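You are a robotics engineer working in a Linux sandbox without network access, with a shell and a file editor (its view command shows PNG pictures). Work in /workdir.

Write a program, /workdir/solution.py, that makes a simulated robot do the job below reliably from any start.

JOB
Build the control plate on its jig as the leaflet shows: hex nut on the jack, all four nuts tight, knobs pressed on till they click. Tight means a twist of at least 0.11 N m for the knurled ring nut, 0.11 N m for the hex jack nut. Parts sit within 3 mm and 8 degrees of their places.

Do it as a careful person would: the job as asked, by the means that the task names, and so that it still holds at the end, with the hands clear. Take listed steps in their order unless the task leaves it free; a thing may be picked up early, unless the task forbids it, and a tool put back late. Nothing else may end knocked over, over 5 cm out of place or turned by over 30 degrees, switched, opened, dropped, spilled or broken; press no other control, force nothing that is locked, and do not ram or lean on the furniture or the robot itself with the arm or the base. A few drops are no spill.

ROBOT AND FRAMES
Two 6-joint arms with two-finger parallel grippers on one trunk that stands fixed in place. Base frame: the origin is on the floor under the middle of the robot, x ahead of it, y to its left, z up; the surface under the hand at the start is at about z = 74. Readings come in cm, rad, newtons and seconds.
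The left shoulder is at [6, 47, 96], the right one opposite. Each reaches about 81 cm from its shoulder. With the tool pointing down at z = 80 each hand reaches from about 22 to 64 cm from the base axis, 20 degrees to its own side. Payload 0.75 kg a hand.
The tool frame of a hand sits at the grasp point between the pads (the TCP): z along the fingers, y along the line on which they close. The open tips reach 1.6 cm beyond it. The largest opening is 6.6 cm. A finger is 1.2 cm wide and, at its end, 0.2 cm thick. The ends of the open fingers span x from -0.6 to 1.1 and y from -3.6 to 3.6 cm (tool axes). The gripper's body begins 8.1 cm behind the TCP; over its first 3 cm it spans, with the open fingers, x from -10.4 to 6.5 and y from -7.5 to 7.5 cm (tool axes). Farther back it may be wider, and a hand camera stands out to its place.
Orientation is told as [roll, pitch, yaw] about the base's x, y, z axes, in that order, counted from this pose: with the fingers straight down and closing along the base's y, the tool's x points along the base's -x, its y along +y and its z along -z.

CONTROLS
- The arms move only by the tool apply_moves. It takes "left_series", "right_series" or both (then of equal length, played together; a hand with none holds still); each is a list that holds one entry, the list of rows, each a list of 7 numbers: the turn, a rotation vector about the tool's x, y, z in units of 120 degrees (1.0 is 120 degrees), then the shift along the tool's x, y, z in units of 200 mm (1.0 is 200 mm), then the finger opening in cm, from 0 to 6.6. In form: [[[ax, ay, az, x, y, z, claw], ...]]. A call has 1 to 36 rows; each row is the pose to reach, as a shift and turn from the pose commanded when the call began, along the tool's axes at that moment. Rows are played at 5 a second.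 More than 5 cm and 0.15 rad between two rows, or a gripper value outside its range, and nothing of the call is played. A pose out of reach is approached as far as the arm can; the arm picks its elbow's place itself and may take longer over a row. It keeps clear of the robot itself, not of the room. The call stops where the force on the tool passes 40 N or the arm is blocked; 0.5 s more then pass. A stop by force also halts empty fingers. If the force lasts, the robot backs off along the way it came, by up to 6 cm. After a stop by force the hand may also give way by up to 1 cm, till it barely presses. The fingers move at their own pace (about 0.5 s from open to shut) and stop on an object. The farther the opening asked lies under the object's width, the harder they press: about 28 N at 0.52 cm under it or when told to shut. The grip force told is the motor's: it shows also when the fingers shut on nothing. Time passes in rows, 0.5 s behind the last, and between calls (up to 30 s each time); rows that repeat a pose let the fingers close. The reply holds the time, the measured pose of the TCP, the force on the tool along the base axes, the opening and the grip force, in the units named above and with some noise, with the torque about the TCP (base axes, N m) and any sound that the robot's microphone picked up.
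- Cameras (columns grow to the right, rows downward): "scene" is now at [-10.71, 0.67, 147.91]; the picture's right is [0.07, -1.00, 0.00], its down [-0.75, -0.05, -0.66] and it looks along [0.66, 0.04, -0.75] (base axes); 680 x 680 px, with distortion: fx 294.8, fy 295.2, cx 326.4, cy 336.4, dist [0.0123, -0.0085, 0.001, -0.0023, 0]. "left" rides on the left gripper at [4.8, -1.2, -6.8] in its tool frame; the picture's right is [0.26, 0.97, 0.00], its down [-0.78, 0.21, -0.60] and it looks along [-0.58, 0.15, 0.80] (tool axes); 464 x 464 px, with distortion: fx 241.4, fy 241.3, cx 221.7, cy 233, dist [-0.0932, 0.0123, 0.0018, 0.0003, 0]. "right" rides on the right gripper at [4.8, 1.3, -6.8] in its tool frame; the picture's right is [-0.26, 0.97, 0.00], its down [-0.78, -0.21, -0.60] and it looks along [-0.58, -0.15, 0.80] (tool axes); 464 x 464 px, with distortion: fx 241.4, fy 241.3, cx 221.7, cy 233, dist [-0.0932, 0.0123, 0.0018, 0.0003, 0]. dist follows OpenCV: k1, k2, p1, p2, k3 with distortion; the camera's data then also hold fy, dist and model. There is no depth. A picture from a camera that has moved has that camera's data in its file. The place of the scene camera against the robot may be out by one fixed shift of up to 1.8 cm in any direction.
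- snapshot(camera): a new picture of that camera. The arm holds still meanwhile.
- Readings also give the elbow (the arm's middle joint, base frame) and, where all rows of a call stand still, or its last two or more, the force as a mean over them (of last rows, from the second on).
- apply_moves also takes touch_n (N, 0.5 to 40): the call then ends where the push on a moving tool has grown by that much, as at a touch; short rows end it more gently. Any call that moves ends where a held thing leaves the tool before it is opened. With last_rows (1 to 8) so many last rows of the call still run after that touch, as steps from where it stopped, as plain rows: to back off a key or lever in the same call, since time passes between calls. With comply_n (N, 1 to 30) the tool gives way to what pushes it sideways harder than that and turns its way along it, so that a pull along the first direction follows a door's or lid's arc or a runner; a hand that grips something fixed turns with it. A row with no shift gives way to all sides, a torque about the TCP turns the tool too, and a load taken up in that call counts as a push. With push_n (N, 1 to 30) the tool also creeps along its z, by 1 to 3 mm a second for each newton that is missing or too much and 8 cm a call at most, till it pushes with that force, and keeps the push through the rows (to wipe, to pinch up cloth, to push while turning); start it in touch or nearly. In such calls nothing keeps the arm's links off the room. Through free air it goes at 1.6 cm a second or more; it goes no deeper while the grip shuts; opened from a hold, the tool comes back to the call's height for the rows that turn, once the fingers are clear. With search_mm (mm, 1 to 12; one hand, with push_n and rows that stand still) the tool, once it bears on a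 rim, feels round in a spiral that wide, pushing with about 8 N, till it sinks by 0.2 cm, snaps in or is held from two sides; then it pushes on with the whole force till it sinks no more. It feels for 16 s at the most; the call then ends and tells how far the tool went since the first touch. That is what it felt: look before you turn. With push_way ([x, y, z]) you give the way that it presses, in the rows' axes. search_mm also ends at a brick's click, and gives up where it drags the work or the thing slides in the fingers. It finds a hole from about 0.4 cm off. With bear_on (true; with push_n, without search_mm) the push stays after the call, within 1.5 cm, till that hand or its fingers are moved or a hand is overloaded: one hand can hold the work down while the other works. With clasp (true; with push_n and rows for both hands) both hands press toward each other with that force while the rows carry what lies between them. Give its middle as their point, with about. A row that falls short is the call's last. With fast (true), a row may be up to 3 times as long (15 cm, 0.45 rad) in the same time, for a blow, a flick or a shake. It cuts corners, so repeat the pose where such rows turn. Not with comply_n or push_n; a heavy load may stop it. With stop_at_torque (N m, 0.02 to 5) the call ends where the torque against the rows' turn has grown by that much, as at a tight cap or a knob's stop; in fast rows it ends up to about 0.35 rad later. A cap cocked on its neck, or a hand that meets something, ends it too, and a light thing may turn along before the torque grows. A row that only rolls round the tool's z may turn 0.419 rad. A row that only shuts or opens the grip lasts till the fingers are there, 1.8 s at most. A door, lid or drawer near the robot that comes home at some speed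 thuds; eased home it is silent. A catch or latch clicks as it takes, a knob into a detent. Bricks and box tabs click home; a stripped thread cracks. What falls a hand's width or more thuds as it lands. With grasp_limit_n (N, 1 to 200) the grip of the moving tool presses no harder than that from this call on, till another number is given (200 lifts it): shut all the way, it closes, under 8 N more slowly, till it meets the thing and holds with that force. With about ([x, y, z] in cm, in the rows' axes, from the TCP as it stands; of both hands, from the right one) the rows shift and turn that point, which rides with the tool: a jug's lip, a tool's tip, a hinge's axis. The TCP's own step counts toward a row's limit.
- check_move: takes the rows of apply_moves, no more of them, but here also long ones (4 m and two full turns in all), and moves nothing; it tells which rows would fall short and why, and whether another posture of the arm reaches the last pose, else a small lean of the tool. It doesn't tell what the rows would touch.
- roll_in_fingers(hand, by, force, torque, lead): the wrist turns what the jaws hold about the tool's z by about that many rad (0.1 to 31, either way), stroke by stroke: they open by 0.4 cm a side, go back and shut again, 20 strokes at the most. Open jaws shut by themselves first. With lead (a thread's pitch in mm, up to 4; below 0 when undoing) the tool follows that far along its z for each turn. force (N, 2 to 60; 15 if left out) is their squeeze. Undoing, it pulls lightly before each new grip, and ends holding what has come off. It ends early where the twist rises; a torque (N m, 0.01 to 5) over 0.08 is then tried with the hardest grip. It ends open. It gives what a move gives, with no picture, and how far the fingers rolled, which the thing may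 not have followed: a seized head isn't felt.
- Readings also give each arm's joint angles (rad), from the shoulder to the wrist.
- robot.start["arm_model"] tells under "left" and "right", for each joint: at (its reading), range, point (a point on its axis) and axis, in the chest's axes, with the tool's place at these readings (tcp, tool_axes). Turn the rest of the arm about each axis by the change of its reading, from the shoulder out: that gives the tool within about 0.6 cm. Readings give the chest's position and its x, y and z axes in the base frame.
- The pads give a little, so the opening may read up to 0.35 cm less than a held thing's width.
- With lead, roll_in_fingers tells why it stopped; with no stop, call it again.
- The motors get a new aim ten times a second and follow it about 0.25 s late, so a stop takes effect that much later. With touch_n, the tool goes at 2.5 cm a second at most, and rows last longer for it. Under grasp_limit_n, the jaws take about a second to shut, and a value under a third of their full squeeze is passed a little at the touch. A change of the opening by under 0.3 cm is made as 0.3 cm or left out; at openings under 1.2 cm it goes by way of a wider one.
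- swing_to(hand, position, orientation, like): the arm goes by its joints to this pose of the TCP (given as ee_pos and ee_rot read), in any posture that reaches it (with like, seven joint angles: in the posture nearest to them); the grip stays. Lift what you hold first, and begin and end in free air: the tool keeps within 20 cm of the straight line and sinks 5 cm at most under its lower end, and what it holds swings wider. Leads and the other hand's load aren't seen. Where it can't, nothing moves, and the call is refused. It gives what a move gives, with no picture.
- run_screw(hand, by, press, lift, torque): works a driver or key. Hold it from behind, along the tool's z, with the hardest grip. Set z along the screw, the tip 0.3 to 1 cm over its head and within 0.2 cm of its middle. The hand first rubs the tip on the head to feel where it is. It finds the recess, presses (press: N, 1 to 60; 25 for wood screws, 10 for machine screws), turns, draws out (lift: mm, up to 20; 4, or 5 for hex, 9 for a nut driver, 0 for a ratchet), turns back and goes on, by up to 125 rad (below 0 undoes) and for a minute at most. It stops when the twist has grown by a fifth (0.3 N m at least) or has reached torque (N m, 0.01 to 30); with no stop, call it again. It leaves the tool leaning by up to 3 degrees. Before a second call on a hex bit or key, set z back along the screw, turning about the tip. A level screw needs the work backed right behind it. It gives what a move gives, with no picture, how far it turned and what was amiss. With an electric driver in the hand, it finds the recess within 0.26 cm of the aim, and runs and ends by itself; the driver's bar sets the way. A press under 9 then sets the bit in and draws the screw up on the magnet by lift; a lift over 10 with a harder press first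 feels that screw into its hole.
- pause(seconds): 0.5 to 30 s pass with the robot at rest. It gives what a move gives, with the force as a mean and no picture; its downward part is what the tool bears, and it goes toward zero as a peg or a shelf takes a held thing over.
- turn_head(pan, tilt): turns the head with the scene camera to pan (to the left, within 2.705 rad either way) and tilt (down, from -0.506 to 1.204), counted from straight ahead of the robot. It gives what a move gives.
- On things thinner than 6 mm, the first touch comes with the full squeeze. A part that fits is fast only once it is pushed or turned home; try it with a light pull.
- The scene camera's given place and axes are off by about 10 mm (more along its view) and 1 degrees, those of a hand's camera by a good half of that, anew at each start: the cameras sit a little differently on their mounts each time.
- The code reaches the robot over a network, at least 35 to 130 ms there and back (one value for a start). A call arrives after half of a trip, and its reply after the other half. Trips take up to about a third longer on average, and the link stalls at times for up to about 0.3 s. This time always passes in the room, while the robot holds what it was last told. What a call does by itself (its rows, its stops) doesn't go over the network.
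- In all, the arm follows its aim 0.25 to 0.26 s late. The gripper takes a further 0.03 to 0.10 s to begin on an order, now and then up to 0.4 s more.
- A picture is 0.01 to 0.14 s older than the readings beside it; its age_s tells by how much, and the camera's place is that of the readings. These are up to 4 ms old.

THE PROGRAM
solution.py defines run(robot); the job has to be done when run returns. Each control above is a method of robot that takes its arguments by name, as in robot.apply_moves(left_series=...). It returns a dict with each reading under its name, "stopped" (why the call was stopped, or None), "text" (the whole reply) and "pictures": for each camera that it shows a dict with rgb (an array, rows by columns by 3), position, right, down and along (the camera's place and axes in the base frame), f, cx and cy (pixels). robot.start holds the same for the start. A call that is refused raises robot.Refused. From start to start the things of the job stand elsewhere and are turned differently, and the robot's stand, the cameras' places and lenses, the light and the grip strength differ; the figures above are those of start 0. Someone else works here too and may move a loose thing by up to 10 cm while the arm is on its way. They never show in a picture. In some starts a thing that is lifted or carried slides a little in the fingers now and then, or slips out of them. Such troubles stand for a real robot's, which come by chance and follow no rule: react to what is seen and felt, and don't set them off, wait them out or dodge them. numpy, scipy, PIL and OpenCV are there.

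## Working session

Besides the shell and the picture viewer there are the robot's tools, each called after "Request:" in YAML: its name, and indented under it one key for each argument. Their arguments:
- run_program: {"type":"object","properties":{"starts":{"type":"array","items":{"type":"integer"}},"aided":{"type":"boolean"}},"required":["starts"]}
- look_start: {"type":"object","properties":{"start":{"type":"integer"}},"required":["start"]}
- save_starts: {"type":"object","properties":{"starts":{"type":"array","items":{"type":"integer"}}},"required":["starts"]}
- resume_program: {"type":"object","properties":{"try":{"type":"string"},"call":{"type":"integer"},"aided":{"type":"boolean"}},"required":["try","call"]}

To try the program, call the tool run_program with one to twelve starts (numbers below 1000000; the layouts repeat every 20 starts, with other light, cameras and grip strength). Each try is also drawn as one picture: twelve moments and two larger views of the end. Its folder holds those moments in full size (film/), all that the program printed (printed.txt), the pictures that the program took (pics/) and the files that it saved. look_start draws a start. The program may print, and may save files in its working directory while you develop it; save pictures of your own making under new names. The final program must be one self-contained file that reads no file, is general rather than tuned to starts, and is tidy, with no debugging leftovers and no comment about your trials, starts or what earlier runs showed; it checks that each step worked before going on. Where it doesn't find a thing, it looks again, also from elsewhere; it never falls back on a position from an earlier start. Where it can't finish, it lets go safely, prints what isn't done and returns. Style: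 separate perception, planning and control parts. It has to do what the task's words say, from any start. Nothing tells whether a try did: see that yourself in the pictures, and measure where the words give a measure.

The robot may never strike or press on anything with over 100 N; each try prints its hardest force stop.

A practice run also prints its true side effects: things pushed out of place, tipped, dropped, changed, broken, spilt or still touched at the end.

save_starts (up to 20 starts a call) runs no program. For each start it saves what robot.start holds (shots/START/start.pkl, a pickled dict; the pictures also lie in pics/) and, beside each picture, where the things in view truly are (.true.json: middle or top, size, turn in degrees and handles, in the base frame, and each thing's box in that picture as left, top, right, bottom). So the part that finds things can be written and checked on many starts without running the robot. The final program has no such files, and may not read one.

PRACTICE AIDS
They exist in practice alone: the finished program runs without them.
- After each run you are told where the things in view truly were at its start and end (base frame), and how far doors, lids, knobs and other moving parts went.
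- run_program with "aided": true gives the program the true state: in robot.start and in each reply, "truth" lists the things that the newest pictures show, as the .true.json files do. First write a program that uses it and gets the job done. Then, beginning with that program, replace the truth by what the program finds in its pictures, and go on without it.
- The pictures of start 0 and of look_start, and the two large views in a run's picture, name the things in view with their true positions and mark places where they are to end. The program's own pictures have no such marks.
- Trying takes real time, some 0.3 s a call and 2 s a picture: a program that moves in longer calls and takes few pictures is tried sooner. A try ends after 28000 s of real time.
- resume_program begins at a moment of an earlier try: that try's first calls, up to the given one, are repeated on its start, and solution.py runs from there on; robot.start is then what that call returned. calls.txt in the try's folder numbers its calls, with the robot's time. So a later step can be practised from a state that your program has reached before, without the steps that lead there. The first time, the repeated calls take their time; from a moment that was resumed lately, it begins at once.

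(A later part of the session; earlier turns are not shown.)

```bash
cd /workdir; cat src/6_see.py src/7_plan.py
```

```text
# ============================================================ perception: the arms' true places, and what lies where

def sight_fingers(arm, view):
    """Refine the camera's mount from the outline of the fingers."""
    cal = arm.cal
    ends = Shape([Solid(carry(T, shape.solids[0].corners), step=0.12)
                  for shape, T in fingers_at(np.eye(4), view.opening)])
    view.T, view.screens = cal.mount.copy(), []
    front = np.vstack([np.einsum("nkj,nj->nk", s.normals, view.eye - s.points) > 0 for s in ends.solids])
    keep = (front[:, 0] != front[:, 1]) & (ends.points[:, 2] > -1.8)
    spread = cal.spread[12:, 12:] + cal.SIGHTING
    starts = [np.eye(4)]
    if spread[:3, :3].trace() > 0.2 ** 2:
        sight, index = unit(TIP - view.eye), np.flatnonzero(keep)
        starts = []
        for depth in (-0.9, -0.45, 0, 0.45, 0.9):
            T = pose(sight * depth)
            shift, _ = best_shift(view, *view.trace(ends, T, index)[1:], 40)
            tip = carry(T, TIP)
            starts.append(shifted(T, view.eye + view.rays(view.pixels(tip) + shift)[0] * norm(tip - view.eye) - tip))
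    fit = max((fit_shape(view, ends, np.eye(4), spread, view.eye, reaches=WIDE, start=T, keep=keep) for T in starts),
              key=lambda f: f.score)
    if fit.score > 0.6:
        cal.learn_mount(inverse(fit.T) @ view.T, fit.information / 4)
    arm.locate(view)


def sight_station(arm, view, others=()):
    """Refine the calibration from the jig and the peg board, if the view shows them."""
    cal = arm.cal
    index = view.visible(STATION, np.eye(4), others)
    if len(index) < 60:
        return
    pivot = STATION.points[index].mean(0)
    doubt = cal.doubt(view.q, pivot)
    points, _, normals, _ = view.trace(STATION, np.eye(4), index)
    J = view.leverage(points, normals, pivot)
    blur = np.sqrt(np.percentile(((J @ doubt) * J).sum(1), 80))
    start = None
    if blur > 1.5:
        sight = unit(pivot - view.eye)
        roll = 2.5 * np.sqrt(sight @ doubt[3:, 3:] @ sight)
        rolls = np.linspace(-roll, roll, 2 * int(roll / 0.03) + 1) if roll > 0.03 else (0,)
        start = swing_onto(view, STATION, np.eye(4), min(3 * blur, 50), rolls, others)
    reaches = (6, 5, 4) + WIDE if blur > 3 else WIDE if blur > 0.7 else FINE
    fit = fit_shape(view, STATION, np.eye(4), doubt * 2, pivot, others, reaches, start)
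    if fit.score > 0.55 and fit.amount > 40:
        # Undo the pull of the prior, so that the filter does not count it twice.
        step = untwist(fit.T, pivot)
        information = fit.information / 4
        step += np.linalg.solve(fit.information + 1e-3 * np.eye(6), np.linalg.solve(doubt * 2, step))
        cal.learn_camera(view.q, inverse(twist(step, pivot)) @ view.T, information, pivot)
        arm.locate(view)
        view.placed = True
    note('station', arm.side, blur, fit.score, fit.amount, untwist(fit.T, pivot))


def sight_held(view, kind, grip, others):
    """The pose in the tool frame of a part that is held, where it was or where it has slid to, and its score."""
    frame = np.kron(np.eye(2), view.tool[:3, :3])

    def fit(spread, slide=np.zeros(6)):
        part = Part(kind, view.tool @ twist(slide, TIP) @ grip)
        return refit(view, part, frame @ np.diag(np.square(spread)) @ frame.T, others)

    slid = (0.3, 0.05, 0.2, 0.03, 0.15, 0.08)
    best = fit((0.06, 0.04, 0.03, 0.015, 0.02, 0.03))
    first = best.score
    rivals = [fit(slid)]
    if max(best.score, rivals[0].score) < 0.55:
        rivals += [fit(slid, np.array([x, 0, 0, 0, pitch, 0])) for x in (-0.6, -0.3, 0, 0.3, 0.6) for pitch in (-0.4, 0, 0.4)]
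    rival = max(rivals, key=lambda part: part.score)
    best = rival if rival.score > best.score + 0.04 else best
    note('held', kind.name, first, rival.score, untwist(inverse(grip) @ inverse(view.tool) @ best.T, np.zeros(3)))
    SHOW(view, [best], 'held')
    return inverse(view.tool) @ best.T, best.score


SEATED, ASKEW, MISSING, HIDDEN = "seated", "askew", "missing", "hidden"


def sight_step(colours, step, expected, others, closely):
    """What a view tells of a step's part on the jig, and the part as it is seen."""
    view, kind = colours.view, step.kind
    share, area = colours.vouch(expected, others)
    if area < 0.3:
        return HIDDEN, expected
    if not closely:
        return SEATED if share > 0.35 else MISSING, expected
    lifts = (0, step.release + 0.15 - step.rest) if kind in (PLATE, WASHER) else (0,)
    spread = loose(0.06, 0.08, 0.03, 0.12) if kind in (POT, JACK) else loose(0.08, 0.15, 0.05, 0.08)
    swing = {POT: 0.3, JACK: 0.15, HEX_NUT: 0.54}.get(kind, 0)
    part = max((refit(view, Part(kind, shifted(expected.T, UP * lift)), spread, others, swing=swing) for lift in lifts),
               key=lambda part: part.score)
    share, (x, y, z) = max(share, colours.vouch(part, others)[0]), part.T[:3, 3] - step.pose(step.rest)[:3, 3]
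    yaw = abs(wrap(yaw_of(part.T), np.pi)) * (kind in (POT, JACK, PLATE))
    right = np.hypot(x, y) < 0.25 and z < step.slack and tilt_of(part.T) < step.tilt and yaw < deg(6.5)
    verdict = MISSING if share < 0.45 else SEATED if right and part.score > 0.42 else ASKEW
    note('sight', kind.name, step.y, verdict, share, area, part.score, part.T[:3, 3], np.degrees(tilt_of(part.T)), np.degrees(yaw))
    SHOW(view, [part], 'sight')
    return verdict, part


class Bench:
    """What is known to lie where."""

    def __init__(self):
        self.loose, self.built = [], {}     # parts on the bench; parts on the jig by their steps

    def all(self, kind):
        return [part for part in self.loose if part.kind is kind]

    def bodies(self, *without):
        return [part.body for part in [*self.built.values(), *self.loose] if part not in without]

    def take_in(self, view, kinds, centre, reach, toppled=False):
        """Bring the loose parts of some kinds up to date from a view round a place."""
        sought = [part for part in self.loose if part.kind in kinds]
        known = FIXTURES + self.bodies(*sought)
        found = find_plate(view, centre, reach, known) if PLATE in kinds else find_parts(view, kinds, centre, reach, known, toppled)
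        for old in sought:
            distance = norm(old.middle - view.eye)
            rivals = [new for new in found if norm(new.middle - old.middle) < 1.4]
            if rivals and old.distance and distance > 1.4 * old.distance:
                found = [new for new in found if new not in rivals]
            elif rivals or distance < 24 and norm((old.middle - centre)[:2]) < reach / 2:
                self.loose.remove(old)
        self.loose += found
        note('found', centre, [(p.kind.name, p.T[:3, 3].round(1).tolist(), round(np.degrees(yaw_of(p.T))), round(np.degrees(tilt_of(p.T))), round(float(p.edges), 2), round(float(p.score), 2)) for p in found])
        SHOW(view, found, 'found', False)


# ============================================================ planning

LEANS = deg([0] + [way * lean for lean in (3, 6, 9, 12, 16, 20, 25, 30, 35, 40, 45) for way in (-1, 1)])
RELAY_COST = 1.5
SPREAD_TO_TAKE = 1.6                        # how much wider than a part the fingers come down
SPREAD_TO_TURN = 0.95                       # and how much wider than a nut they turn back
PAD_TILT = deg(3.5)                         # how far the fingers may be off level on a nut
SWAY = 2.2                                  # how far the wrist may sway to keep them so
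UNSEEN_HEIGHT = 3.3                         # no loose thing is taller


def hold(height, yaw, lean, tilt=0.0, width=0.0, offset=0.0):
    """The tool's pose in the frame of a part that it holds, the low corner of the higher tip at a height."""
    frame = turn(UP * yaw) @ turn(X_AXIS * tilt)
    R = frame @ turn(Y_AXIS * lean) @ FINGERS_DOWN
    inset = min(0.22, 1.5 * abs(lean))
    rise = (TIP_X1 - TIP[0] - inset) * abs(np.sin(lean)) - width / 2 * abs(np.tan(tilt))
    return pose(UP * height + frame @ (offset, 0, rise) - R @ (TIP - X_AXIS * np.sign(lean) * inset), R)


@functools.cache
def grasps(kind):
    """Ways to hold a kind of part, by turn about its axis and by variant, and what speaks against each variant."""
    yaws, variants = deg(np.arange(0, 360, 60 if kind is HEX_NUT else 10)), [(lean, 0, 0) for lean in LEANS]
    if kind is PLATE:
        yaws = deg([90, 270])
        variants = list(itertools.product(LEANS, deg([0, -4, 4, -8, 8, -12, 12]), np.arange(-6, 7) * 1.05))
    table = [[hold(kind.grip_height, yaw, lean, tilt, kind.grip_width, offset) for lean, tilt, offset in variants]
             for yaw in yaws]
    return np.array(table), np.array([(offset / 5) ** 2 / 2 for _, _, offset in variants])


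def hand_points(*openings):
    """Points on the outside of the hand, in its tool frame."""
    tip, root = FINGER_END[:4], FINGER_END[4:]
    rings = [tip + (root - tip) * share for share in (0, 0.12, 0.26, 0.42, 0.6, 0.8, 1)]
    finger = np.vstack([np.vstack([ring[:2], np.linspace(ring[2], ring[3], 4)]) for ring in rings] + [FINGER_ROOT[4:8]])
    fingers = [(finger + Y_AXIS * opening / 2) * [1, side, 1] for opening in openings for side in (1, -1)]
    return np.vstack(fingers + [HAND_BODY.corners])


class Obstacles:
    """What the hand has to keep clear of."""

    def __init__(self, bodies):
        self.relief = Relief(bodies)
        self.near, self.wide = (cv2.dilate(self.relief.grid, cv2.getStructuringElement(cv2.MORPH_ELLIPSE, (size, size)))
                                for size in (3, 11))

    @staticmethod
    def heights(points, grid):
        """How high points lie over a relief and over the leaflets."""
        return points[..., 2] - np.maximum(grid[Relief.cells(points)], (points[..., 0] - LEAFLET_FOOT) / LEAFLET_SLANT)

    def clearance(self, points):
        """How far points lie over all that is known and over any loose thing that is not."""
        return min(self.heights(points, self.wide).min(), points[..., 2].min() - UNSEEN_HEIGHT)

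    def free(self, point, radius):
        disc = np.vstack([level(circle(r, sides=16), 0) for r in np.arange(0.3, radius, 0.6)])
        return not self.wide[Relief.cells(point + disc)].any()


def spread_over(tools, points):
    return points @ tools[..., :3, :3].swapaxes(-1, -2) + tools[..., None, :3, 3]


def rate_poses(arm, obstacles, kind, tools, extra=0.0):
    """For tool poses that take or leave a part: what speaks against each, and how far it has to be raised.

    With extra leeway for raising, the arm's limits are also taken less strictly."""
    cost, lift = np.full(tools.shape[:-2], np.inf), np.zeros(tools.shape[:-2])
    joints = arm.cal.joints(tools)
    slack = np.minimum(arm.linkage.slack(joints), arm.slack(shifted(tools, UP * 2.5)))
    lean, tilt = np.arccos(np.clip(-tools[..., 2, 2], -1, 1)), abs(tools[..., 2, 1])
    good = (slack > (-0.03 if extra else 0.005)) & (lean < deg(58 if extra else 52)) & (tilt < (0.32 if extra else 0.24))
    if good.any():
        points = spread_over(tools[good], hand_points(kind.grip_width + 0.6, kind.grip_width + SPREAD_TO_TAKE))
        lift[good] = np.maximum(-obstacles.heights(points, obstacles.near).min(-1), 0)
        crowding = np.clip(-obstacles.heights(points, obstacles.wide) - lift[good, None], 0, 0.5).mean(-1)
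        cost[good] = 12 * crowding
    cost += ((lean / kind.easy_lean) ** 2 + (tilt / 0.16) ** 2 + (lift / kind.leeway) ** 2) / 2
    cost += 0.3 * np.clip(1 - slack / 0.04, 0, 2) + 0.5 * np.clip(2 - joints[..., 2] / 0.35, 0, 1) ** 2
    cost += 0.06 * (joints[..., 5] / 2) ** 4
    return np.where(lift > kind.leeway + extra, np.inf, cost), lift


def pairings(first, second):
    """For each turn of a part between two places: the least cost of a grasp that suits both, and its index."""
    total = np.array([first + np.roll(second, -steps, 0) for steps in range(len(first))]).reshape(len(first), -1)
    return total.min(1), total.argmin(1)


def same_looks(kind, count):
    """The steps out of count to a full turn after which a kind of part looks the same."""
    return range(0, count, 1 if kind.period is None else max(1, round(kind.period * count / (2 * np.pi))))


def waysides(arms, obstacles, kind):
    """Free places where a part can be set down, those best reached by both arms first."""
    def remoteness(point):
        return max(norm((point - arm.shoulder)[:2]) for arm in arms)

    if kind is PLATE:
        return [pose(PLATE_STAND)]
    places = []
    grid = [np.array([x, y, 0.0]) for x in np.arange(BENCH[0] + 5, -5, 2.5) for y in np.arange(-12, 21, 2.5)]
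    for point in sorted(grid, key=remoteness):
        if len(places) < 3 and all(norm(point - p) > 4 for p in places) and obstacles.free(point, 3.5):
            places.append(point)
    if kind in RINGS:
        around = level(circle(0.78, sides=8), 0)
        pegs = [peg for peg in PEGS if obstacles.relief.at(peg + around).max() < PEG_TOP - 0.3]
        places += sorted(pegs, key=remoteness)[:2]
    return [pose(point) for point in places]


Carry = collections.namedtuple("Carry", "cost arm part grasp touch target direct")


def plan_carry(arms, obstacles, part, goal):
    """The best way to take a part to its goal, or else to a wayside from which it can be taken there."""
    kind = part.kind
    table, drawback = grasps(kind)
    count, plans = len(table), []

    def rate(arm, T):
        return rate_poses(arm, obstacles, kind, T @ table)

    def add(cost, arm, index, target, direct):
        lift = takes[arm][1].flat[index]
        grasp = inverse(part.T) @ shifted(part.T @ table.reshape(-1, 4, 4)[index], UP * lift)
        plans.append(Carry(cost, arm, part, grasp, kind in RINGS and bool(lift > 0), target, direct))

    takes = {arm: rate(arm, part.T) for arm in arms}
    leaves = {}
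    for arm in arms:
        cost = rate(arm, goal)[0]
        leaves[arm] = np.min([np.roll(cost, -steps, 0) for steps in same_looks(kind, count)], axis=0)
        total = takes[arm][0] + leaves[arm] + drawback
        add(total.min(), arm, total.argmin(), goal, True)
    if kind is not PLATE and min(plan.cost for plan in plans) > RELAY_COST:
        for place in waysides(arms, obstacles, kind):
            there = {arm: rate(arm, place)[0] for arm in arms}
            onward = np.min([pairings(leaves[arm], there[arm])[0] for arm in arms], axis=0)
            for arm in arms:
                cost, index = pairings(takes[arm][0], there[arm])
                steps = (cost + onward).argmin()
                target = place @ upright((0, 0, 0), 2 * np.pi * steps / count)
                add(RELAY_COST + cost[steps] + onward[steps], arm, index[steps], target, False)
    return min(plans, key=lambda plan: plan.cost)


def plan_setting(arm, obstacles, kind, grip, target, extra, any_turn=False):
    """Turn a target so that a part with pose grip in the hand is best set down there: cost, pose, gap left."""
    period = deg(10) if any_turn or kind.period is None or kind is HEX_NUT else kind.period
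    targets = np.array([target @ upright((0, 0, 0), yaw) for yaw in np.arange(0, 2 * np.pi - 1e-6, period)])
    tools = targets @ inverse(grip)
    cost, lift = rate_poses(arm, obstacles, kind, tools, extra)
    cost += 0.08 * norm(tools[:, :3, 1] - arm.tool[:3, 1], axis=1)
    return cost.min(), targets[cost.argmin()], lift[cost.argmin()]


def plan_look(arm, obstacles, target, distance, roll=0.0, lean=0.0, tilt=0.0):
    """A tool pose that points at a place from a distance, leaning no more than it has to."""
    out = np.asarray(target) - arm.shoulder
    heading = turn(UP * np.arctan2(out[1], out[0])) @ turn(X_AXIS * tilt)
    for back in (0, 3, 6, 10, 15):
        for lean in np.arange(lean, deg(50), deg(3)):
            R = heading @ turn(-Y_AXIS * lean) @ turn(UP * roll) @ FINGERS_DOWN
            T = pose(target - R @ (TIP + UP * (distance + back)), R)
            if arm.slack(T) > 0.03 and obstacles.clearance(carry(T, hand_points(FULL_OPEN))) > 1:
                return T
        lean = 0.0
    raise Trouble("no place to look from")


def plan_way(arm, obstacles, goal, points):
    """Tool poses that lead up, across and down to a goal with the given points of the tool frame clear."""
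    def aloft(T, z):
        T = shifted(T, UP * max(0, z - carry(T, TIP)[2]))
        return shifted(T, -arm.beyond_reach(T))

    z = min(arm.tip[2], carry(goal, TIP)[2])
    for _ in range(8):
        way = [aloft(arm.tool, z), aloft(goal, z)]
        across = arm.path(way[1:], 1.0, True, arm.cal.joints(way[0]))
        tools = np.array([arm.cal.tool(q) for q in across[::2]] + way)
        short = 1.0 - obstacles.clearance(spread_over(tools, points))
        if short < 0:
            break
        z += short + 0.2
    return [way[0], way[0], way[1], way[1], goal]


def plan_stroke(arm, nut, height):
    """The grip from which a nut is turned furthest clockwise, by how much, and how far the wrist sways."""
    out = nut.middle - arm.shoulder
    heading, length = np.arctan2(out[1], out[0]), arm.linkage.hand + TIP_Z
    place = upright(nut.middle * [1, 1, 0], heading)
    for short in np.arange(0, 9, 0.1):      # how far the wrist stays short of the nut
        sway = SWAY * (short > length * PAD_TILT)
        half = np.arctan2(sway, short) + np.arcsin(length * PAD_TILT / np.hypot(sway, short)) if sway else 2.6
        yaw = half
        if nut.kind is HEX_NUT:
            yaw -= (heading + half - yaw_of(nut.T) + 0.1) % HEX_NUT.period - 0.1
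        if sway:
            wrist = turn(-UP * yaw) @ [-short, -np.clip(short * np.tan(min(yaw, 1.5)), -sway, sway), 0] / length
            start = place @ hold(height, yaw, np.arcsin(wrist[0]), -np.arcsin(wrist[1]), nut.kind.grip_width)
        else:
            start = place @ pose(UP * height, turn(-Y_AXIS * short / length)) @ hold(0, yaw, 0) @ pose(X_AXIS * 0.15)
        if not arm.beyond_reach(shifted(start, UP * 0.5)).any():
            return start, yaw + half, sway
    raise Trouble(f"the {nut.kind.name} is out of reach")


def plan_order(arms):
    """All steps in the leaflet's order; nuts within easy reach come first, as they steady the work for the rest."""
    def stretch(step):
        tool = step.pose(step.rest) @ hold(0, 0, 0)
        return min(norm(arm.beyond_reach(tool)) for arm in arms) * (step.kind in NUTS)

    return [step for stage in STAGES for step in sorted(stage, key=stretch)]
```

```bash
cd /workdir; cat src/5_arm.py; cat dev/harness.py dev/lg.sh
```

```text
# ============================================================ control: one arm

FLANGE = np.array([[0, 0, 1.0], [0, 1, 0], [-1, 0, 0]])
FINGERS_DOWN = np.diag([-1.0, 1, -1])
JOINT_AXES = (UP, Y_AXIS, Y_AXIS, X_AXIS, Y_AXIS, X_AXIS)
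FULL_OPEN = 6.6
SOFTNESS = np.array([0, 1, 0.9, 2.5, 2.3, 0])
CREEP = 0.04                                # how far a hand that has come down sinks on in one call
LEARNING = (0.4, 0.6, 0.3, 0.3, 0.3, 0.3)
SURE_PLAY = (0.7, 0.9, 0.7, 0.7, 0.7, 0.7)


class Linkage:
    """The arm's kinematics. Joints: waist, shoulder, elbow bend, forearm roll, wrist pitch, wrist roll."""

    def __init__(self, model, chest):
        points = np.array(model["point"], float)
        self.shoulder = points[1] + chest
        self.upper, self.fore = norm(points[3] - points[1]), norm(points[5] - points[3])
        self.hand = norm(model["tcp"] - points[5])
        self.reach = np.sqrt(self.upper ** 2 + self.fore ** 2 + 2 * self.upper * self.fore * np.cos(0.39))
        rise = np.arcsin((points[3, 2] - points[1, 2]) / self.upper)
        if (points[3] - points[1])[:2] @ (points[5] - points[1])[:2] < 0:
            rise = np.pi - rise
        self.lowest = model["range"][1][1] - model["at"][1] - rise
        self.roll_limit = model["range"][6][1]

    def chain(self, q):
        """Tool pose, and the axis and a point of each joint."""
        R, at, axes, points = np.eye(3), self.shoulder, [], []
        for axis, angle, length in zip(JOINT_AXES, q, (0, self.upper, self.fore, 0, 0, self.hand)):
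            axes.append(R @ axis)
            points.append(at)
            R = R @ turn(axis * angle)
            at = at + R[:, 0] * length
        return pose(at, R @ FLANGE), np.array(axes), np.array(points)

    def tool(self, q):
        return self.chain(q)[0]

    def joints(self, T):
        """Joint angles for a tool pose or a stack of them; beyond reach the elbow is straight."""
        wrist = T[..., :3, 3] - self.hand * T[..., :3, 2] - self.shoulder
        waist = np.arctan2(wrist[..., 1], wrist[..., 0])
        cosine = ((wrist * wrist).sum(-1) - self.upper ** 2 - self.fore ** 2) / (2 * self.upper * self.fore)
        bend = np.arccos(np.clip(cosine, -1, 1))
        shoulder = (-np.arctan2(wrist[..., 2], norm(wrist[..., :2], axis=-1))
                    - np.arctan2(self.fore * np.sin(bend), self.upper + self.fore * np.cos(bend)))
        forearm = Rotation.from_euler("ZY", np.c_[waist.ravel(), (shoulder + bend).ravel()]).as_matrix()
        M = forearm.reshape(waist.shape + (3, 3)).swapaxes(-1, -2) @ T[..., :3, :3] @ FLANGE.T
        return np.stack([waist, shoulder, bend, np.arctan2(M[..., 1, 0], -M[..., 2, 0]),
                         np.arccos(np.clip(M[..., 0, 0], -1, 1)), np.arctan2(M[..., 0, 1], M[..., 0, 2])], -1)

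    def slack(self, q):
        """The smallest angle left to a limit or a singular posture."""
        _, shoulder, bend, forearm, pitch, roll = np.moveaxis(q, -1, 0)
        return np.min([self.lowest - 0.04 - shoulder, (bend - 0.36) / 2, 2.7 - bend, 1.5 - abs(forearm),
                       pitch - 0.3, 2.1 - pitch, self.roll_limit - 0.12 - abs(roll)], axis=0)


class Calibration:
    """Kalman filter for where the arm truly is: its base, its joints' zeros and its camera's mount."""

    SIGHTING = np.diag(np.square([0.02] * 3 + [0.0008] * 3))

    def __init__(self, linkage, base, mount):
        self.linkage, self.base, self.mount = linkage, base, mount.copy()
        self.zeros = np.zeros(6)
        self.spread = np.diag(np.square([2.0, 2.0, 0.7, 0.006, 0.006, 0.05]
                                        + [0.02, 0.012, 0.012, 0.045, 0.04, 0.055] + [0.45] * 3 + [0.008] * 3))

    def tool(self, q):
        return self.base @ self.linkage.tool(q + self.zeros)

    def joints(self, T):
        return self.linkage.joints(inverse(self.base) @ T) - self.zeros

    def rates(self, q, pivot):
        """The twist of the camera about pivot for each unit of each unknown."""
        tool, axes, points = self.linkage.chain(q + self.zeros)
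        axes, points, camera = axes @ self.base[:3, :3].T, carry(self.base, points), self.base @ tool @ self.mount
        frame = (self.base @ tool)[:3, :3].T

        def spins(directions, through):
            return np.c_[np.cross(directions, pivot - through), directions]

        def slides(directions):
            return np.c_[directions, np.zeros((3, 3))]

        return np.vstack([slides(np.eye(3)), spins(np.eye(3), np.zeros(3)), spins(axes, points),
                          slides(frame), spins(frame, camera[:3, 3])]).T

    def doubt(self, q, pivot):
        J = self.rates(q, pivot)
        return J @ self.spread @ J.T + self.SIGHTING

    def absorb(self, J, error, noise):
        gain = self.spread @ J.T @ np.linalg.inv(J @ self.spread @ J.T + noise)
        step = gain @ error
        self.spread = self.spread - gain @ J @ self.spread
        self.spread = (self.spread + self.spread.T) / 2
        self.base = twist(step[:6], np.zeros(3)) @ self.base
        self.zeros = self.zeros + step[6:12]
        self.mount = twist(step[12:], self.mount[:3, 3]) @ self.mount

    def learn_camera(self, q, camera, information, pivot):
        """Take in a measured camera pose."""
        self.spread[:3, :3] += np.eye(3) * 0.012 ** 2
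        noise = np.linalg.inv(information + 1e-3 * np.eye(6)) + self.SIGHTING
        error = untwist(camera @ inverse(self.tool(q) @ self.mount), pivot)
        self.absorb(self.rates(q, pivot), error, noise)

    def learn_mount(self, mount, information):
        """Take in a measured pose of the camera in the tool frame."""
        noise = np.linalg.inv(information + 1e-3 * np.eye(6)) + self.SIGHTING / 2
        self.absorb(np.eye(18)[12:], untwist(mount @ inverse(self.mount), self.mount[:3, 3]), noise)


class Arm:
    """Moves one arm in the work frame, making up for the friction of its joints."""

    def __init__(self, robot, side):
        self.robot, self.side = robot, side
        self.linkage = Linkage(robot.start["arm_model"][side], np.array(robot.start["chest position"]))
        self.clicks = 0                 # how many have been heard
        self.take(robot.start)
        self.told_mount = inverse(self.linkage.tool(self.q)) @ View(robot.start["pictures"][side]).told
        self.cal = Calibration(self.linkage, np.eye(4), self.told_mount)
        self.order = self.q.copy()      # the joint angles last commanded
        self.in_step = False            # whether that order is known exactly
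        self.claw, self.squeeze = FULL_OPEN, 200
        # How far each joint stays off its order after it has moved up (row 0) or down (row 1).
        self.lag = np.array([[-2, 4, -4, -3, -3, -5], [2, 45, 9, 3, 6, 5]]) * 1e-3
        self.play_used = np.full(6, 0.5)    # 1 where a joint is about to move up, 0 where down

    def take(self, reply):
        R = Rotation.from_euler("xyz", reply[self.side + "_ee_rot"]).as_matrix() @ FINGERS_DOWN
        self.q = self.linkage.joints(pose(reply[self.side + "_ee_pos"], R))
        self.opening = reply[self.side + "_width"]
        self.force = np.array(reply[self.side + "_force"])
        self.moment = np.array(reply[self.side + "_moment"])
        self.reply = reply
        self.clicks += "snap" in reply["text"] or "click" in reply["text"]
        if reply.get("stopped") or "heard" in reply["text"]: note('TEXT', self.side, reply["stopped"], [l for l in reply["text"].split("\n") if not l.startswith(("left_", "right_", "chest", "head pan", "time"))])

    @property
    def tool(self):
        return self.cal.tool(self.q)

    def slack(self, T):
        return self.linkage.slack(self.cal.joints(T))

    @property
    def tip(self):
        return carry(self.tool, TIP)

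    @property
    def shoulder(self):
        return carry(self.cal.base, self.linkage.shoulder)

    def wrist(self, T):
        return T[:3, 3] - self.linkage.hand * T[:3, 2]

    def beyond_reach(self, T):
        """The level way by which the wrist lies too far out for a tool pose, zero if it does not."""
        out = self.wrist(T) - self.shoulder
        return unit(out * [1, 1, 0]) * max(0, norm(out[:2]) - np.sqrt(self.linkage.reach ** 2 - out[2] ** 2))

    def call(self, control, **arguments):
        try:
            return getattr(self.robot, control)(**arguments)
        except self.robot.Refused as refusal:
            raise Trouble(f"a move was refused: {refusal}") from None

    def snapshot(self):
        view = View(self.robot.snapshot(camera=self.side)["pictures"][self.side])
        view.q, view.opening = self.q, self.opening
        self.locate(view)
        return view

    def locate(self, view):
        """Set a view's camera and fingers from the calibration."""
        view.tool = self.cal.tool(view.q)
        view.T = view.tool @ self.cal.mount
        view.screens = fingers_at(view.tool, view.opening)

    def play(self, orders, claw=None, **options):
        """Command a list of joint angles, one for each row."""
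        self.claw = self.claw if claw is None else float(np.clip(claw, 0, FULL_OPEN))
        poses, last = [], self.order
        for order in orders:
            step = untwist(inverse(self.linkage.tool(last)) @ self.linkage.tool(order), np.zeros(3))
            swing = max(norm(step[3:]), abs(order - last).max())
            parts = int(max(norm(step[:3]) / 4.2, swing / (0.4 if options.get("fast") else 0.135))) + 1
            poses += [last + (order - last) * (k + 1) / parts for k in range(parts)]
            last = order
        while poses:
            back, rows = inverse(self.linkage.tool(self.order)), []
            for order in poses[:36]:
                step = untwist(back @ self.linkage.tool(order), np.zeros(3))
                if rows and norm(step[3:]) > 2.6:
                    break
                rows.append([*map(float, step[3:] / deg(120)), *map(float, step[:3] / 20), self.claw])
            reply = self.call("apply_moves", **{self.side + "_series": [rows]}, **options)
            band = np.maximum(self.lag[1] - self.lag[0], 2e-3) * SURE_PLAY
            for order in poses[:len(rows)]:
                self.play_used, self.order = np.clip(self.play_used + (order - self.order) / band, 0, 1), order
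            poses = poses[len(rows):]
            self.take(reply)
            if reply["stopped"]:
                self.order, self.play_used, self.in_step = self.q - self.lag.mean(0), np.full(6, 0.5), False
                return reply["stopped"]
        return None

    def swing(self, q):
        """Go to joint angles by an absolute order, so that the commanded pose is known exactly."""
        T = self.linkage.tool(q)
        angles = Rotation.from_matrix(T[:3, :3] @ FINGERS_DOWN).as_euler("xyz")
        reply = self.call("swing_to", hand=self.side, position=T[:3, 3].tolist(), orientation=angles.tolist())
        self.take(reply)
        self.in_step = not reply["stopped"]
        self.order, self.play_used = q.copy() if self.in_step else self.q - self.lag.mean(0), np.full(6, 0.5)
        self.check(reply["stopped"])

    def path(self, goals, pace, fast=False, q=None):
        """Joint angles along straight lines of the tool through the goals."""
        route, q = [], self.q if q is None else q
        for goal in goals:
            start, end = self.cal.tool(q), self.cal.joints(goal)
            if self.linkage.slack(end) < -0.05:
                raise Trouble("out of reach")
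            count = int(max(norm(goal[:3, 3] - start[:3, 3]) / pace, norm(goal[:3, 2] - start[:3, 2]) / 0.08,
                            abs(end[5] - q[5]) / (0.35 if fast else 0.125))) + 1
            for share in np.arange(1, count + 1) / count:
                axis = unit(start[:3, 2] + share * (goal[:3, 2] - start[:3, 2]))
                side = unit(np.cross(axis, X_AXIS))
                joints = self.cal.joints(pose(start[:3, 3] + share * (goal[:3, 3] - start[:3, 3]),
                                              np.c_[np.cross(side, axis), side, axis]))
                joints[5] = q[5] + share * (end[5] - q[5])
                route.append(joints)
            q = end
        return route

    def orders(self, route):
        """The orders for a route, each joint ahead by its lag, and the way that each joint moves last."""
        at, order, heading, orders = self.q, self.order, np.zeros(6), []
        for q in route:
            moves = abs(q - at) > 6e-4
            heading = np.where(moves, np.sign(q - at), heading)
            order = np.where(moves, q - np.where(heading > 0, *self.lag), order)
            at = np.where(moves, q, at)
            orders.append(order)
        return orders, heading

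    def follow(self, route, claw=None, free=True, **options):
        """Run through joint angles; in free air, learn the joints' lags."""
        start, (orders, heading) = self.q, self.orders(route)
        stopped = self.play(orders + orders[-1:], claw, **options)
        if free and self.in_step:
            for j in np.flatnonzero(heading):
                row, gone = int(heading[j] < 0), (self.q[j] - start[j]) * heading[j]
                lag = self.q[j] - self.order[j]
                if abs(gone) > 2e-3 or (self.lag[row, j] - lag) * heading[j] > 0:
                    self.lag[row, j] += np.clip(LEARNING[j] * (lag - self.lag[row, j]), -0.005, 0.005)
        return stopped

    def move(self, *goals, claw=None, pace=2.5, **options):
        """Go through tool poses in free air."""
        self.check(self.follow(self.path(goals, pace, options.get("fast")), claw, **options))

    def steps(self, shift, point=TIP):
        """Joint steps for a small shift of a point of the tool, by the shoulder and the light wrist joints."""
        tool, axes, points = self.linkage.chain(self.q + self.cal.zeros)
        rates = np.cross(axes, carry(tool, point) - points) @ self.cal.base[:3, :3].T
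        ease = np.array([0.1, 1, 0.1, 1, 1, 0])
        return ease * (np.linalg.pinv(rates.T * ease) @ shift)

    def taken_up(self, step):
        """The order at which the joints are just about to follow a step."""
        band = (self.lag[1] - self.lag[0]) * SURE_PLAY
        ahead = np.minimum(band * (1 - self.play_used), np.maximum(self.q - self.order - self.lag[0] + 1.5e-3, 0))
        return self.order + np.where(step > 4e-4, ahead, 0) - np.where(step < -4e-4, band * self.play_used, 0)

    def nudge(self, shift, point=TIP):
        """Shift the tool a little from where it is."""
        step, count = self.steps(shift, point), int(norm(shift) / 0.2) + 1
        if shift[2] < 0.1:
            step[1] = max(step[1], 0)
        order = self.taken_up(step)
        self.check(self.play([order + step * min(1, (k + 1) / count) for k in range(count + 1)]))

    def glide(self, goal, point=TIP, sideways=0.08, over=0.07, under=0.14):
        """Come down until a point of the tool is where the goal puts it; tells what is left."""
        for left in range(8, -1, -1):
            miss = carry(goal, point) - carry(self.tool, point)
            drop = -miss[2]
            aligned = norm(miss[:2]) < sideways * (1 + 0.2 * max(0, 5 - left))
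            if left == 0 or aligned and -under < drop < over:
                note('glide', 8 - left, miss)
                return miss
            if drop < -under:
                self.move(shifted(self.tool, UP * (1.2 - drop)), shifted(goal, UP * 0.5), pace=0.5)
            else:
                share = 1.0 if drop < 0.3 and (aligned or left < 4) else 0.6
                self.nudge(np.r_[miss[:2], -max(drop * share - CREEP, 0)], point)

    def sink(self, goal, point=TIP, firmness=0.45, pace=0.25):
        """Come down to a goal until the tool bears lightly on something; tells how high over the goal it is."""
        def miss():
            return carry(goal, point) - carry(self.tool, point)

        owed = 0.0
        for _ in range(14):
            left = -miss()[2]
            if left < 0.08 or owed > firmness:
                break
            step = min(left, pace + 0.15 * (owed < 0.05 and left > 0.6))
            self.nudge(np.r_[miss()[:2], -step], point)
            owed = max(0, owed + step - left - miss()[2])
        note('sink', _, owed, miss(), self.force)
        return -miss()[2]

    def relax(self, claw=None):
        """Stop pressing on whatever the tool touches."""
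        self.check(self.play([self.q - self.lag.mean(0)] * 2, claw))
        self.play_used[:] = 0.5

    def bearing(self, depth):
        """The joint steps that press straight down, as hard as a spring sunk by depth."""
        tool, axes, points = self.linkage.chain(self.q + self.cal.zeros)
        levers = -np.cross(axes, carry(tool, TIP) - points)[:, 2]
        step = levers * SOFTNESS
        return step * depth / (step @ levers)

    def wiggle(self, radius, depth, spin=0.0, turns=3):
        """Bear down while the wrist leads the tool round a widening spiral."""
        down = self.bearing(depth)
        order, share = self.taken_up(down * [0, 1, 0, 0, 0, 0]) + down, np.arange(1, 11 * turns + 1) / (11 * turns)
        size, phase = (0.08 + radius * share) / 21.5, 2 * np.pi * turns * share
        orders = np.tile(order, (len(share), 1))
        orders[:, 3:] += np.c_[size * np.sin(phase), size * np.cos(phase), spin * np.sin(phase * 5 / 3)]
        self.check(self.play([*orders, order, order]))

    def circling(self, pivot, arc, pace, sway):
        """A route that turns the tool round an upright axis while shoulder and elbow rest.

        The wrist sways sideways by up to sway, to keep the fingers level where the tool has to lean."""
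        start, route = self.tool, []
        out = unit((pivot - self.shoulder) * [1, 1, 0])
        side, behind = np.cross(UP, out), pivot - self.wrist(start)
        for angle in np.linspace(0, arc, int(abs(arc) / pace) + 2)[1:]:
            T, q = twist(np.r_[0, 0, 0, UP * angle], pivot) @ start, self.q.copy()
            if sway:
                offset = np.clip((behind @ out) * (T[:3, 1] @ out) / max(T[:3, 1] @ side, 0.01), -sway, sway)
                q[0] += (offset + behind @ side) / ((pivot - behind - self.shoulder) @ out)
            wrist = self.wrist(self.cal.tool(q))
            R = turn(np.cross(unit(pivot - self.wrist(T)), unit(pivot - wrist))) @ T[:3, :3]
            route.append(self.cal.joints(pose(wrist + self.linkage.hand * R[:, 2], R)))
        return route

    def clamp(self, depth):
        """Shut the fingers, then bear down."""
        down = self.bearing(depth)
        self.play([self.order, self.taken_up(down * [0, 1, 0, 0, 0, 0]) + down], 0)

    @staticmethod
    def check(stopped):
        if stopped:
            raise Trouble("the arm was stopped")

    def grip(self, opening, squeeze=None):
        """Move the fingers alone."""
        options = {}
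        if squeeze is not None and squeeze != self.squeeze:
            self.squeeze = options["grasp_limit_n"] = squeeze
        self.play([self.order], opening, **options)
import pickle, os, time, glob
import numpy as np
import core
from core import *
class Counted:
    """counts calls, keeps truth"""
    def __init__(s,robot): s.r=robot; s.start=robot.start; s.Refused=robot.Refused; s.truth=robot.start.get('truth'); s.last=None
    def __getattr__(s,n):
        if n.startswith('__') or n=='r': raise AttributeError(n)
        f=getattr(s.r,n)
        def g(**k):
            core.CALLS[0]+=1
            r=f(**k)
            if 'truth' in r: s.truth=r['truth']
            s.last=r
            return r
        return g
    def __reduce__(s): return (int,())
def begin(robot):
    core.LOG[0]=open('log.txt','w')
    return Counted(robot)
def save(name,state):
    pickle.dump((core.CALLS[0],state),open(f'ck_{name}.pkl','wb')); note('CHECKPOINT',name); print('ck',name,core.CALLS[0])
def load(path):
    n,state=pickle.load(open(path,'rb')); core.CALLS[0]=n
    return state
def truth_parts(truth,origin):
    out=[]
    if isinstance(truth,dict): truth=truth['things']
    for t in truth:
        c=np.array(t['centre'])-origin; yaw=deg(t['yaw']+90)
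        k={'control pot':POT,'jack socket':JACK,'bare control plate':PLATE,'brass washer':WASHER,'knurled ring nut':RING_NUT,'hex jack nut':HEX_NUT,'cream dome knob':KNOB}.get(t['name'])
        if k is None: continue
        c[2]-=k.height/2
        if k is POT: c[:2]+=0.65*np.array([np.cos(yaw),np.sin(yaw)])
        if k in (POT,JACK,KNOB) and c[2]<0.3: c[2]=0
        out.append((k,upright(c,yaw)))
    return out
def overlay(view,items,scale=2,centre=None,half=None):
    im=cv2.resize(view.rgb[...,::-1],None,fx=scale,fy=scale,interpolation=cv2.INTER_CUBIC)
    for shape,T,col in items:
        idx=view.visible(shape,T)
        if len(idx)==0: continue
        for p in view.pixels(carry(T,shape.points[idx])):
            cv2.circle(im,tuple(np.round(((p+.5)*scale-.5)*16).astype(int)),12,col,-1,cv2.LINE_AA,4)
    if centre is not None:
        c=(view.pixels(np.array(centre,float))*scale).astype(int); h=int(half*scale)
        im=cv2.copyMakeBorder(im,h,h,h,h,0); c=np.clip(c,0,464*scale); im=im[c[1]:c[1]+2*h,c[0]:c[0]+2*h]
    return im
#!/bin/bash
# usage: lg.sh RUN_START [from-call] [to-call] [exclude]
cd /workdir; R=$(ls -d runs/*$1 | tail -1); awk -v a=${2:-0} -v b=${3:-99999} '{ if ($1 ~ /^\[[0-9]+\]$/) n=substr($1,2,length($1)-2)+0; if (n>=a && n<=b) print }' $R/log.txt | grep -Ev "${4:-station|CHECKPOINT}" | sed -e 's/  */ /g' -e 's/\[ /[/g' | cut -c1-${W:-200}
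```

```bash
cd /workdir; cat dev/ed.py; grep -h -E "press|KNOB|knob" runs/031_*/log.txt | grep -E "press|sight knob" | head -60; cat dev/t23.py
```

```text
def sub(f,a,b,n=1):
    s=open(f).read(); assert s.count(a)>=1,(f,a); open(f,'w').write(s.replace(a,b,n))
def between(f,a,b,new):
    s=open(f).read(); i=s.index(a); j=s.index(b,i) if b else len(s); open(f,'w').write(s[:i]+new+s[j:])
g,m,v,f,a,see,p,j=['/workdir/src/'+n for n in('1_geometry.py','2_models.py','3_view.py','4_find.py','5_arm.py','6_see.py','7_plan.py','8_job.py')]
[1260] press [-0.069  6.408  5.85 ] [ 2.8 -2.5  7.2] None False
[1261] press [-0.103  6.43   5.841] [-1.9  3.6  8.8] None False
[1262] press [-0.109  6.417  5.8  ] [ 2.1 -1.6 14.8] None False
[1263] press [-0.122  6.43   5.791] [ 1.9 -2.6 16.3] None False
[1264] press [-0.129  6.435  5.78 ] [-0.1 -1.  16.8] None False
[1265] press [-0.154  6.444  5.688] [ 5.5 -3.6 20. ] None True
[1300] press [0.046 2.156 5.921] [ 2.8 -2.   3.1] None False
[1301] press [-0.006  2.188  5.842] [ 1.2 -1.8  5.9] None False
[1302] press [-0.001  2.202  5.829] [-0.7  1.   9.1] None False
[1303] press [-0.014  2.214  5.82 ] [ 1.8 -2.1 12. ] None False
[1304] press [-0.034  2.234  5.81 ] [ 1.   0.  13.6] None False
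[1305] press [-0.013  2.215  5.7  ] [ 6.8 -6.  18.6] None True
[1349] press [ 0.169 -2.223  6.038] [-5.5  6.9  1.2] None False
[1350] press [ 0.116 -2.163  5.859] [-6.9  6.7  4. ] None False
[1351] press [ 0.107 -2.169  5.858] [-5.8  7.   5.5] None False
[1352] press [ 0.096 -2.165  5.848] [-5.9  7.9  6.4] None False
[1353] press [ 0.086 -2.174  5.838] [-3.3  4.2  8.7] None False
[1354] press [ 0.096 -2.174  5.828] [-1.1  1.4 10.7] None False
[1355] press [ 0.138 -2.208  5.738] [-0.9 -0.7 12.7] None True
[1591] press [-0.099  6.518  5.92 ] [-11.1  14.    1.4] None False
[1592] press [-0.076  6.49   5.91 ] [ 2.3 -1.9  4.4] None False
[1593] press [-0.089  6.498  5.9  ] [-3.9  4.5  6.5] None False
[1594] press [-0.106  6.51   5.78 ] [ 8.1 -8.  12.6] None True
[1661] press [0.064 1.981 5.912] [ 6.4 -5.7  7. ] None False
[1662] press [0.068 2.012 5.772] [-10.7  11.5   4.9] None True
[1791] press [ 0.199 -1.995  5.904] [5.8 5.9 6.5] None False
[1792] press [ 0.147 -2.041  5.915] [-11.4 -12.2   3.2] None False
[1793] press [ 0.139 -2.018  5.865] [ 7.8  9.3 11.2] None False
[1794] press [ 0.139 -2.008  5.864] [ 9.4  9.4 12.8] None False
[1795] press [ 0.097 -2.041  5.855] [-8.3 -8.6  7.4] None False
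[1796] press [ 0.139 -1.976  5.774] [ 8.   8.4 15.1] None True
from t13 import *
import core
def test(f,centre):
    v,d=getview(f)
    bodies=FIXTURES+[(KINDS[n].shape,T) for n,T in d['bodies']+d['loose'] if n!='plate']
    c=v.ground(v.pixels(carry(v.tool,TIP+UP*30))[None],0)[0]
    t=time.process_time(); print(f[-30:],v.eye.round(1))
    P=find_plate(v,np.array(centre),14,bodies); print('   ->',[(p.T[:3,3].round(2),round(p.score,2)) for p in P],round(time.process_time()-t,2))
    return v,P
fs=sorted(glob.glob('/workdir/runs/032_start120/v*_found.pkl'))
ims=[]
for f in fs[:8]+[f for f in fs if 186<int(f[-14:-10])<232]:
    v,P=test(f,(8,0,0))
    if len(ims)<12 and int(f[-14:-10])>186: ims.append(overlay(v,[(PLATE.shape,p.T,(0,255,0)) for p in P],1))
while len(ims)%4: ims.append(ims[0]*0)
cv2.imwrite('/tmp/m.png',np.vstack([np.hstack(ims[i:i+4]) for i in range(0,min(len(ims),8),4)]))
```

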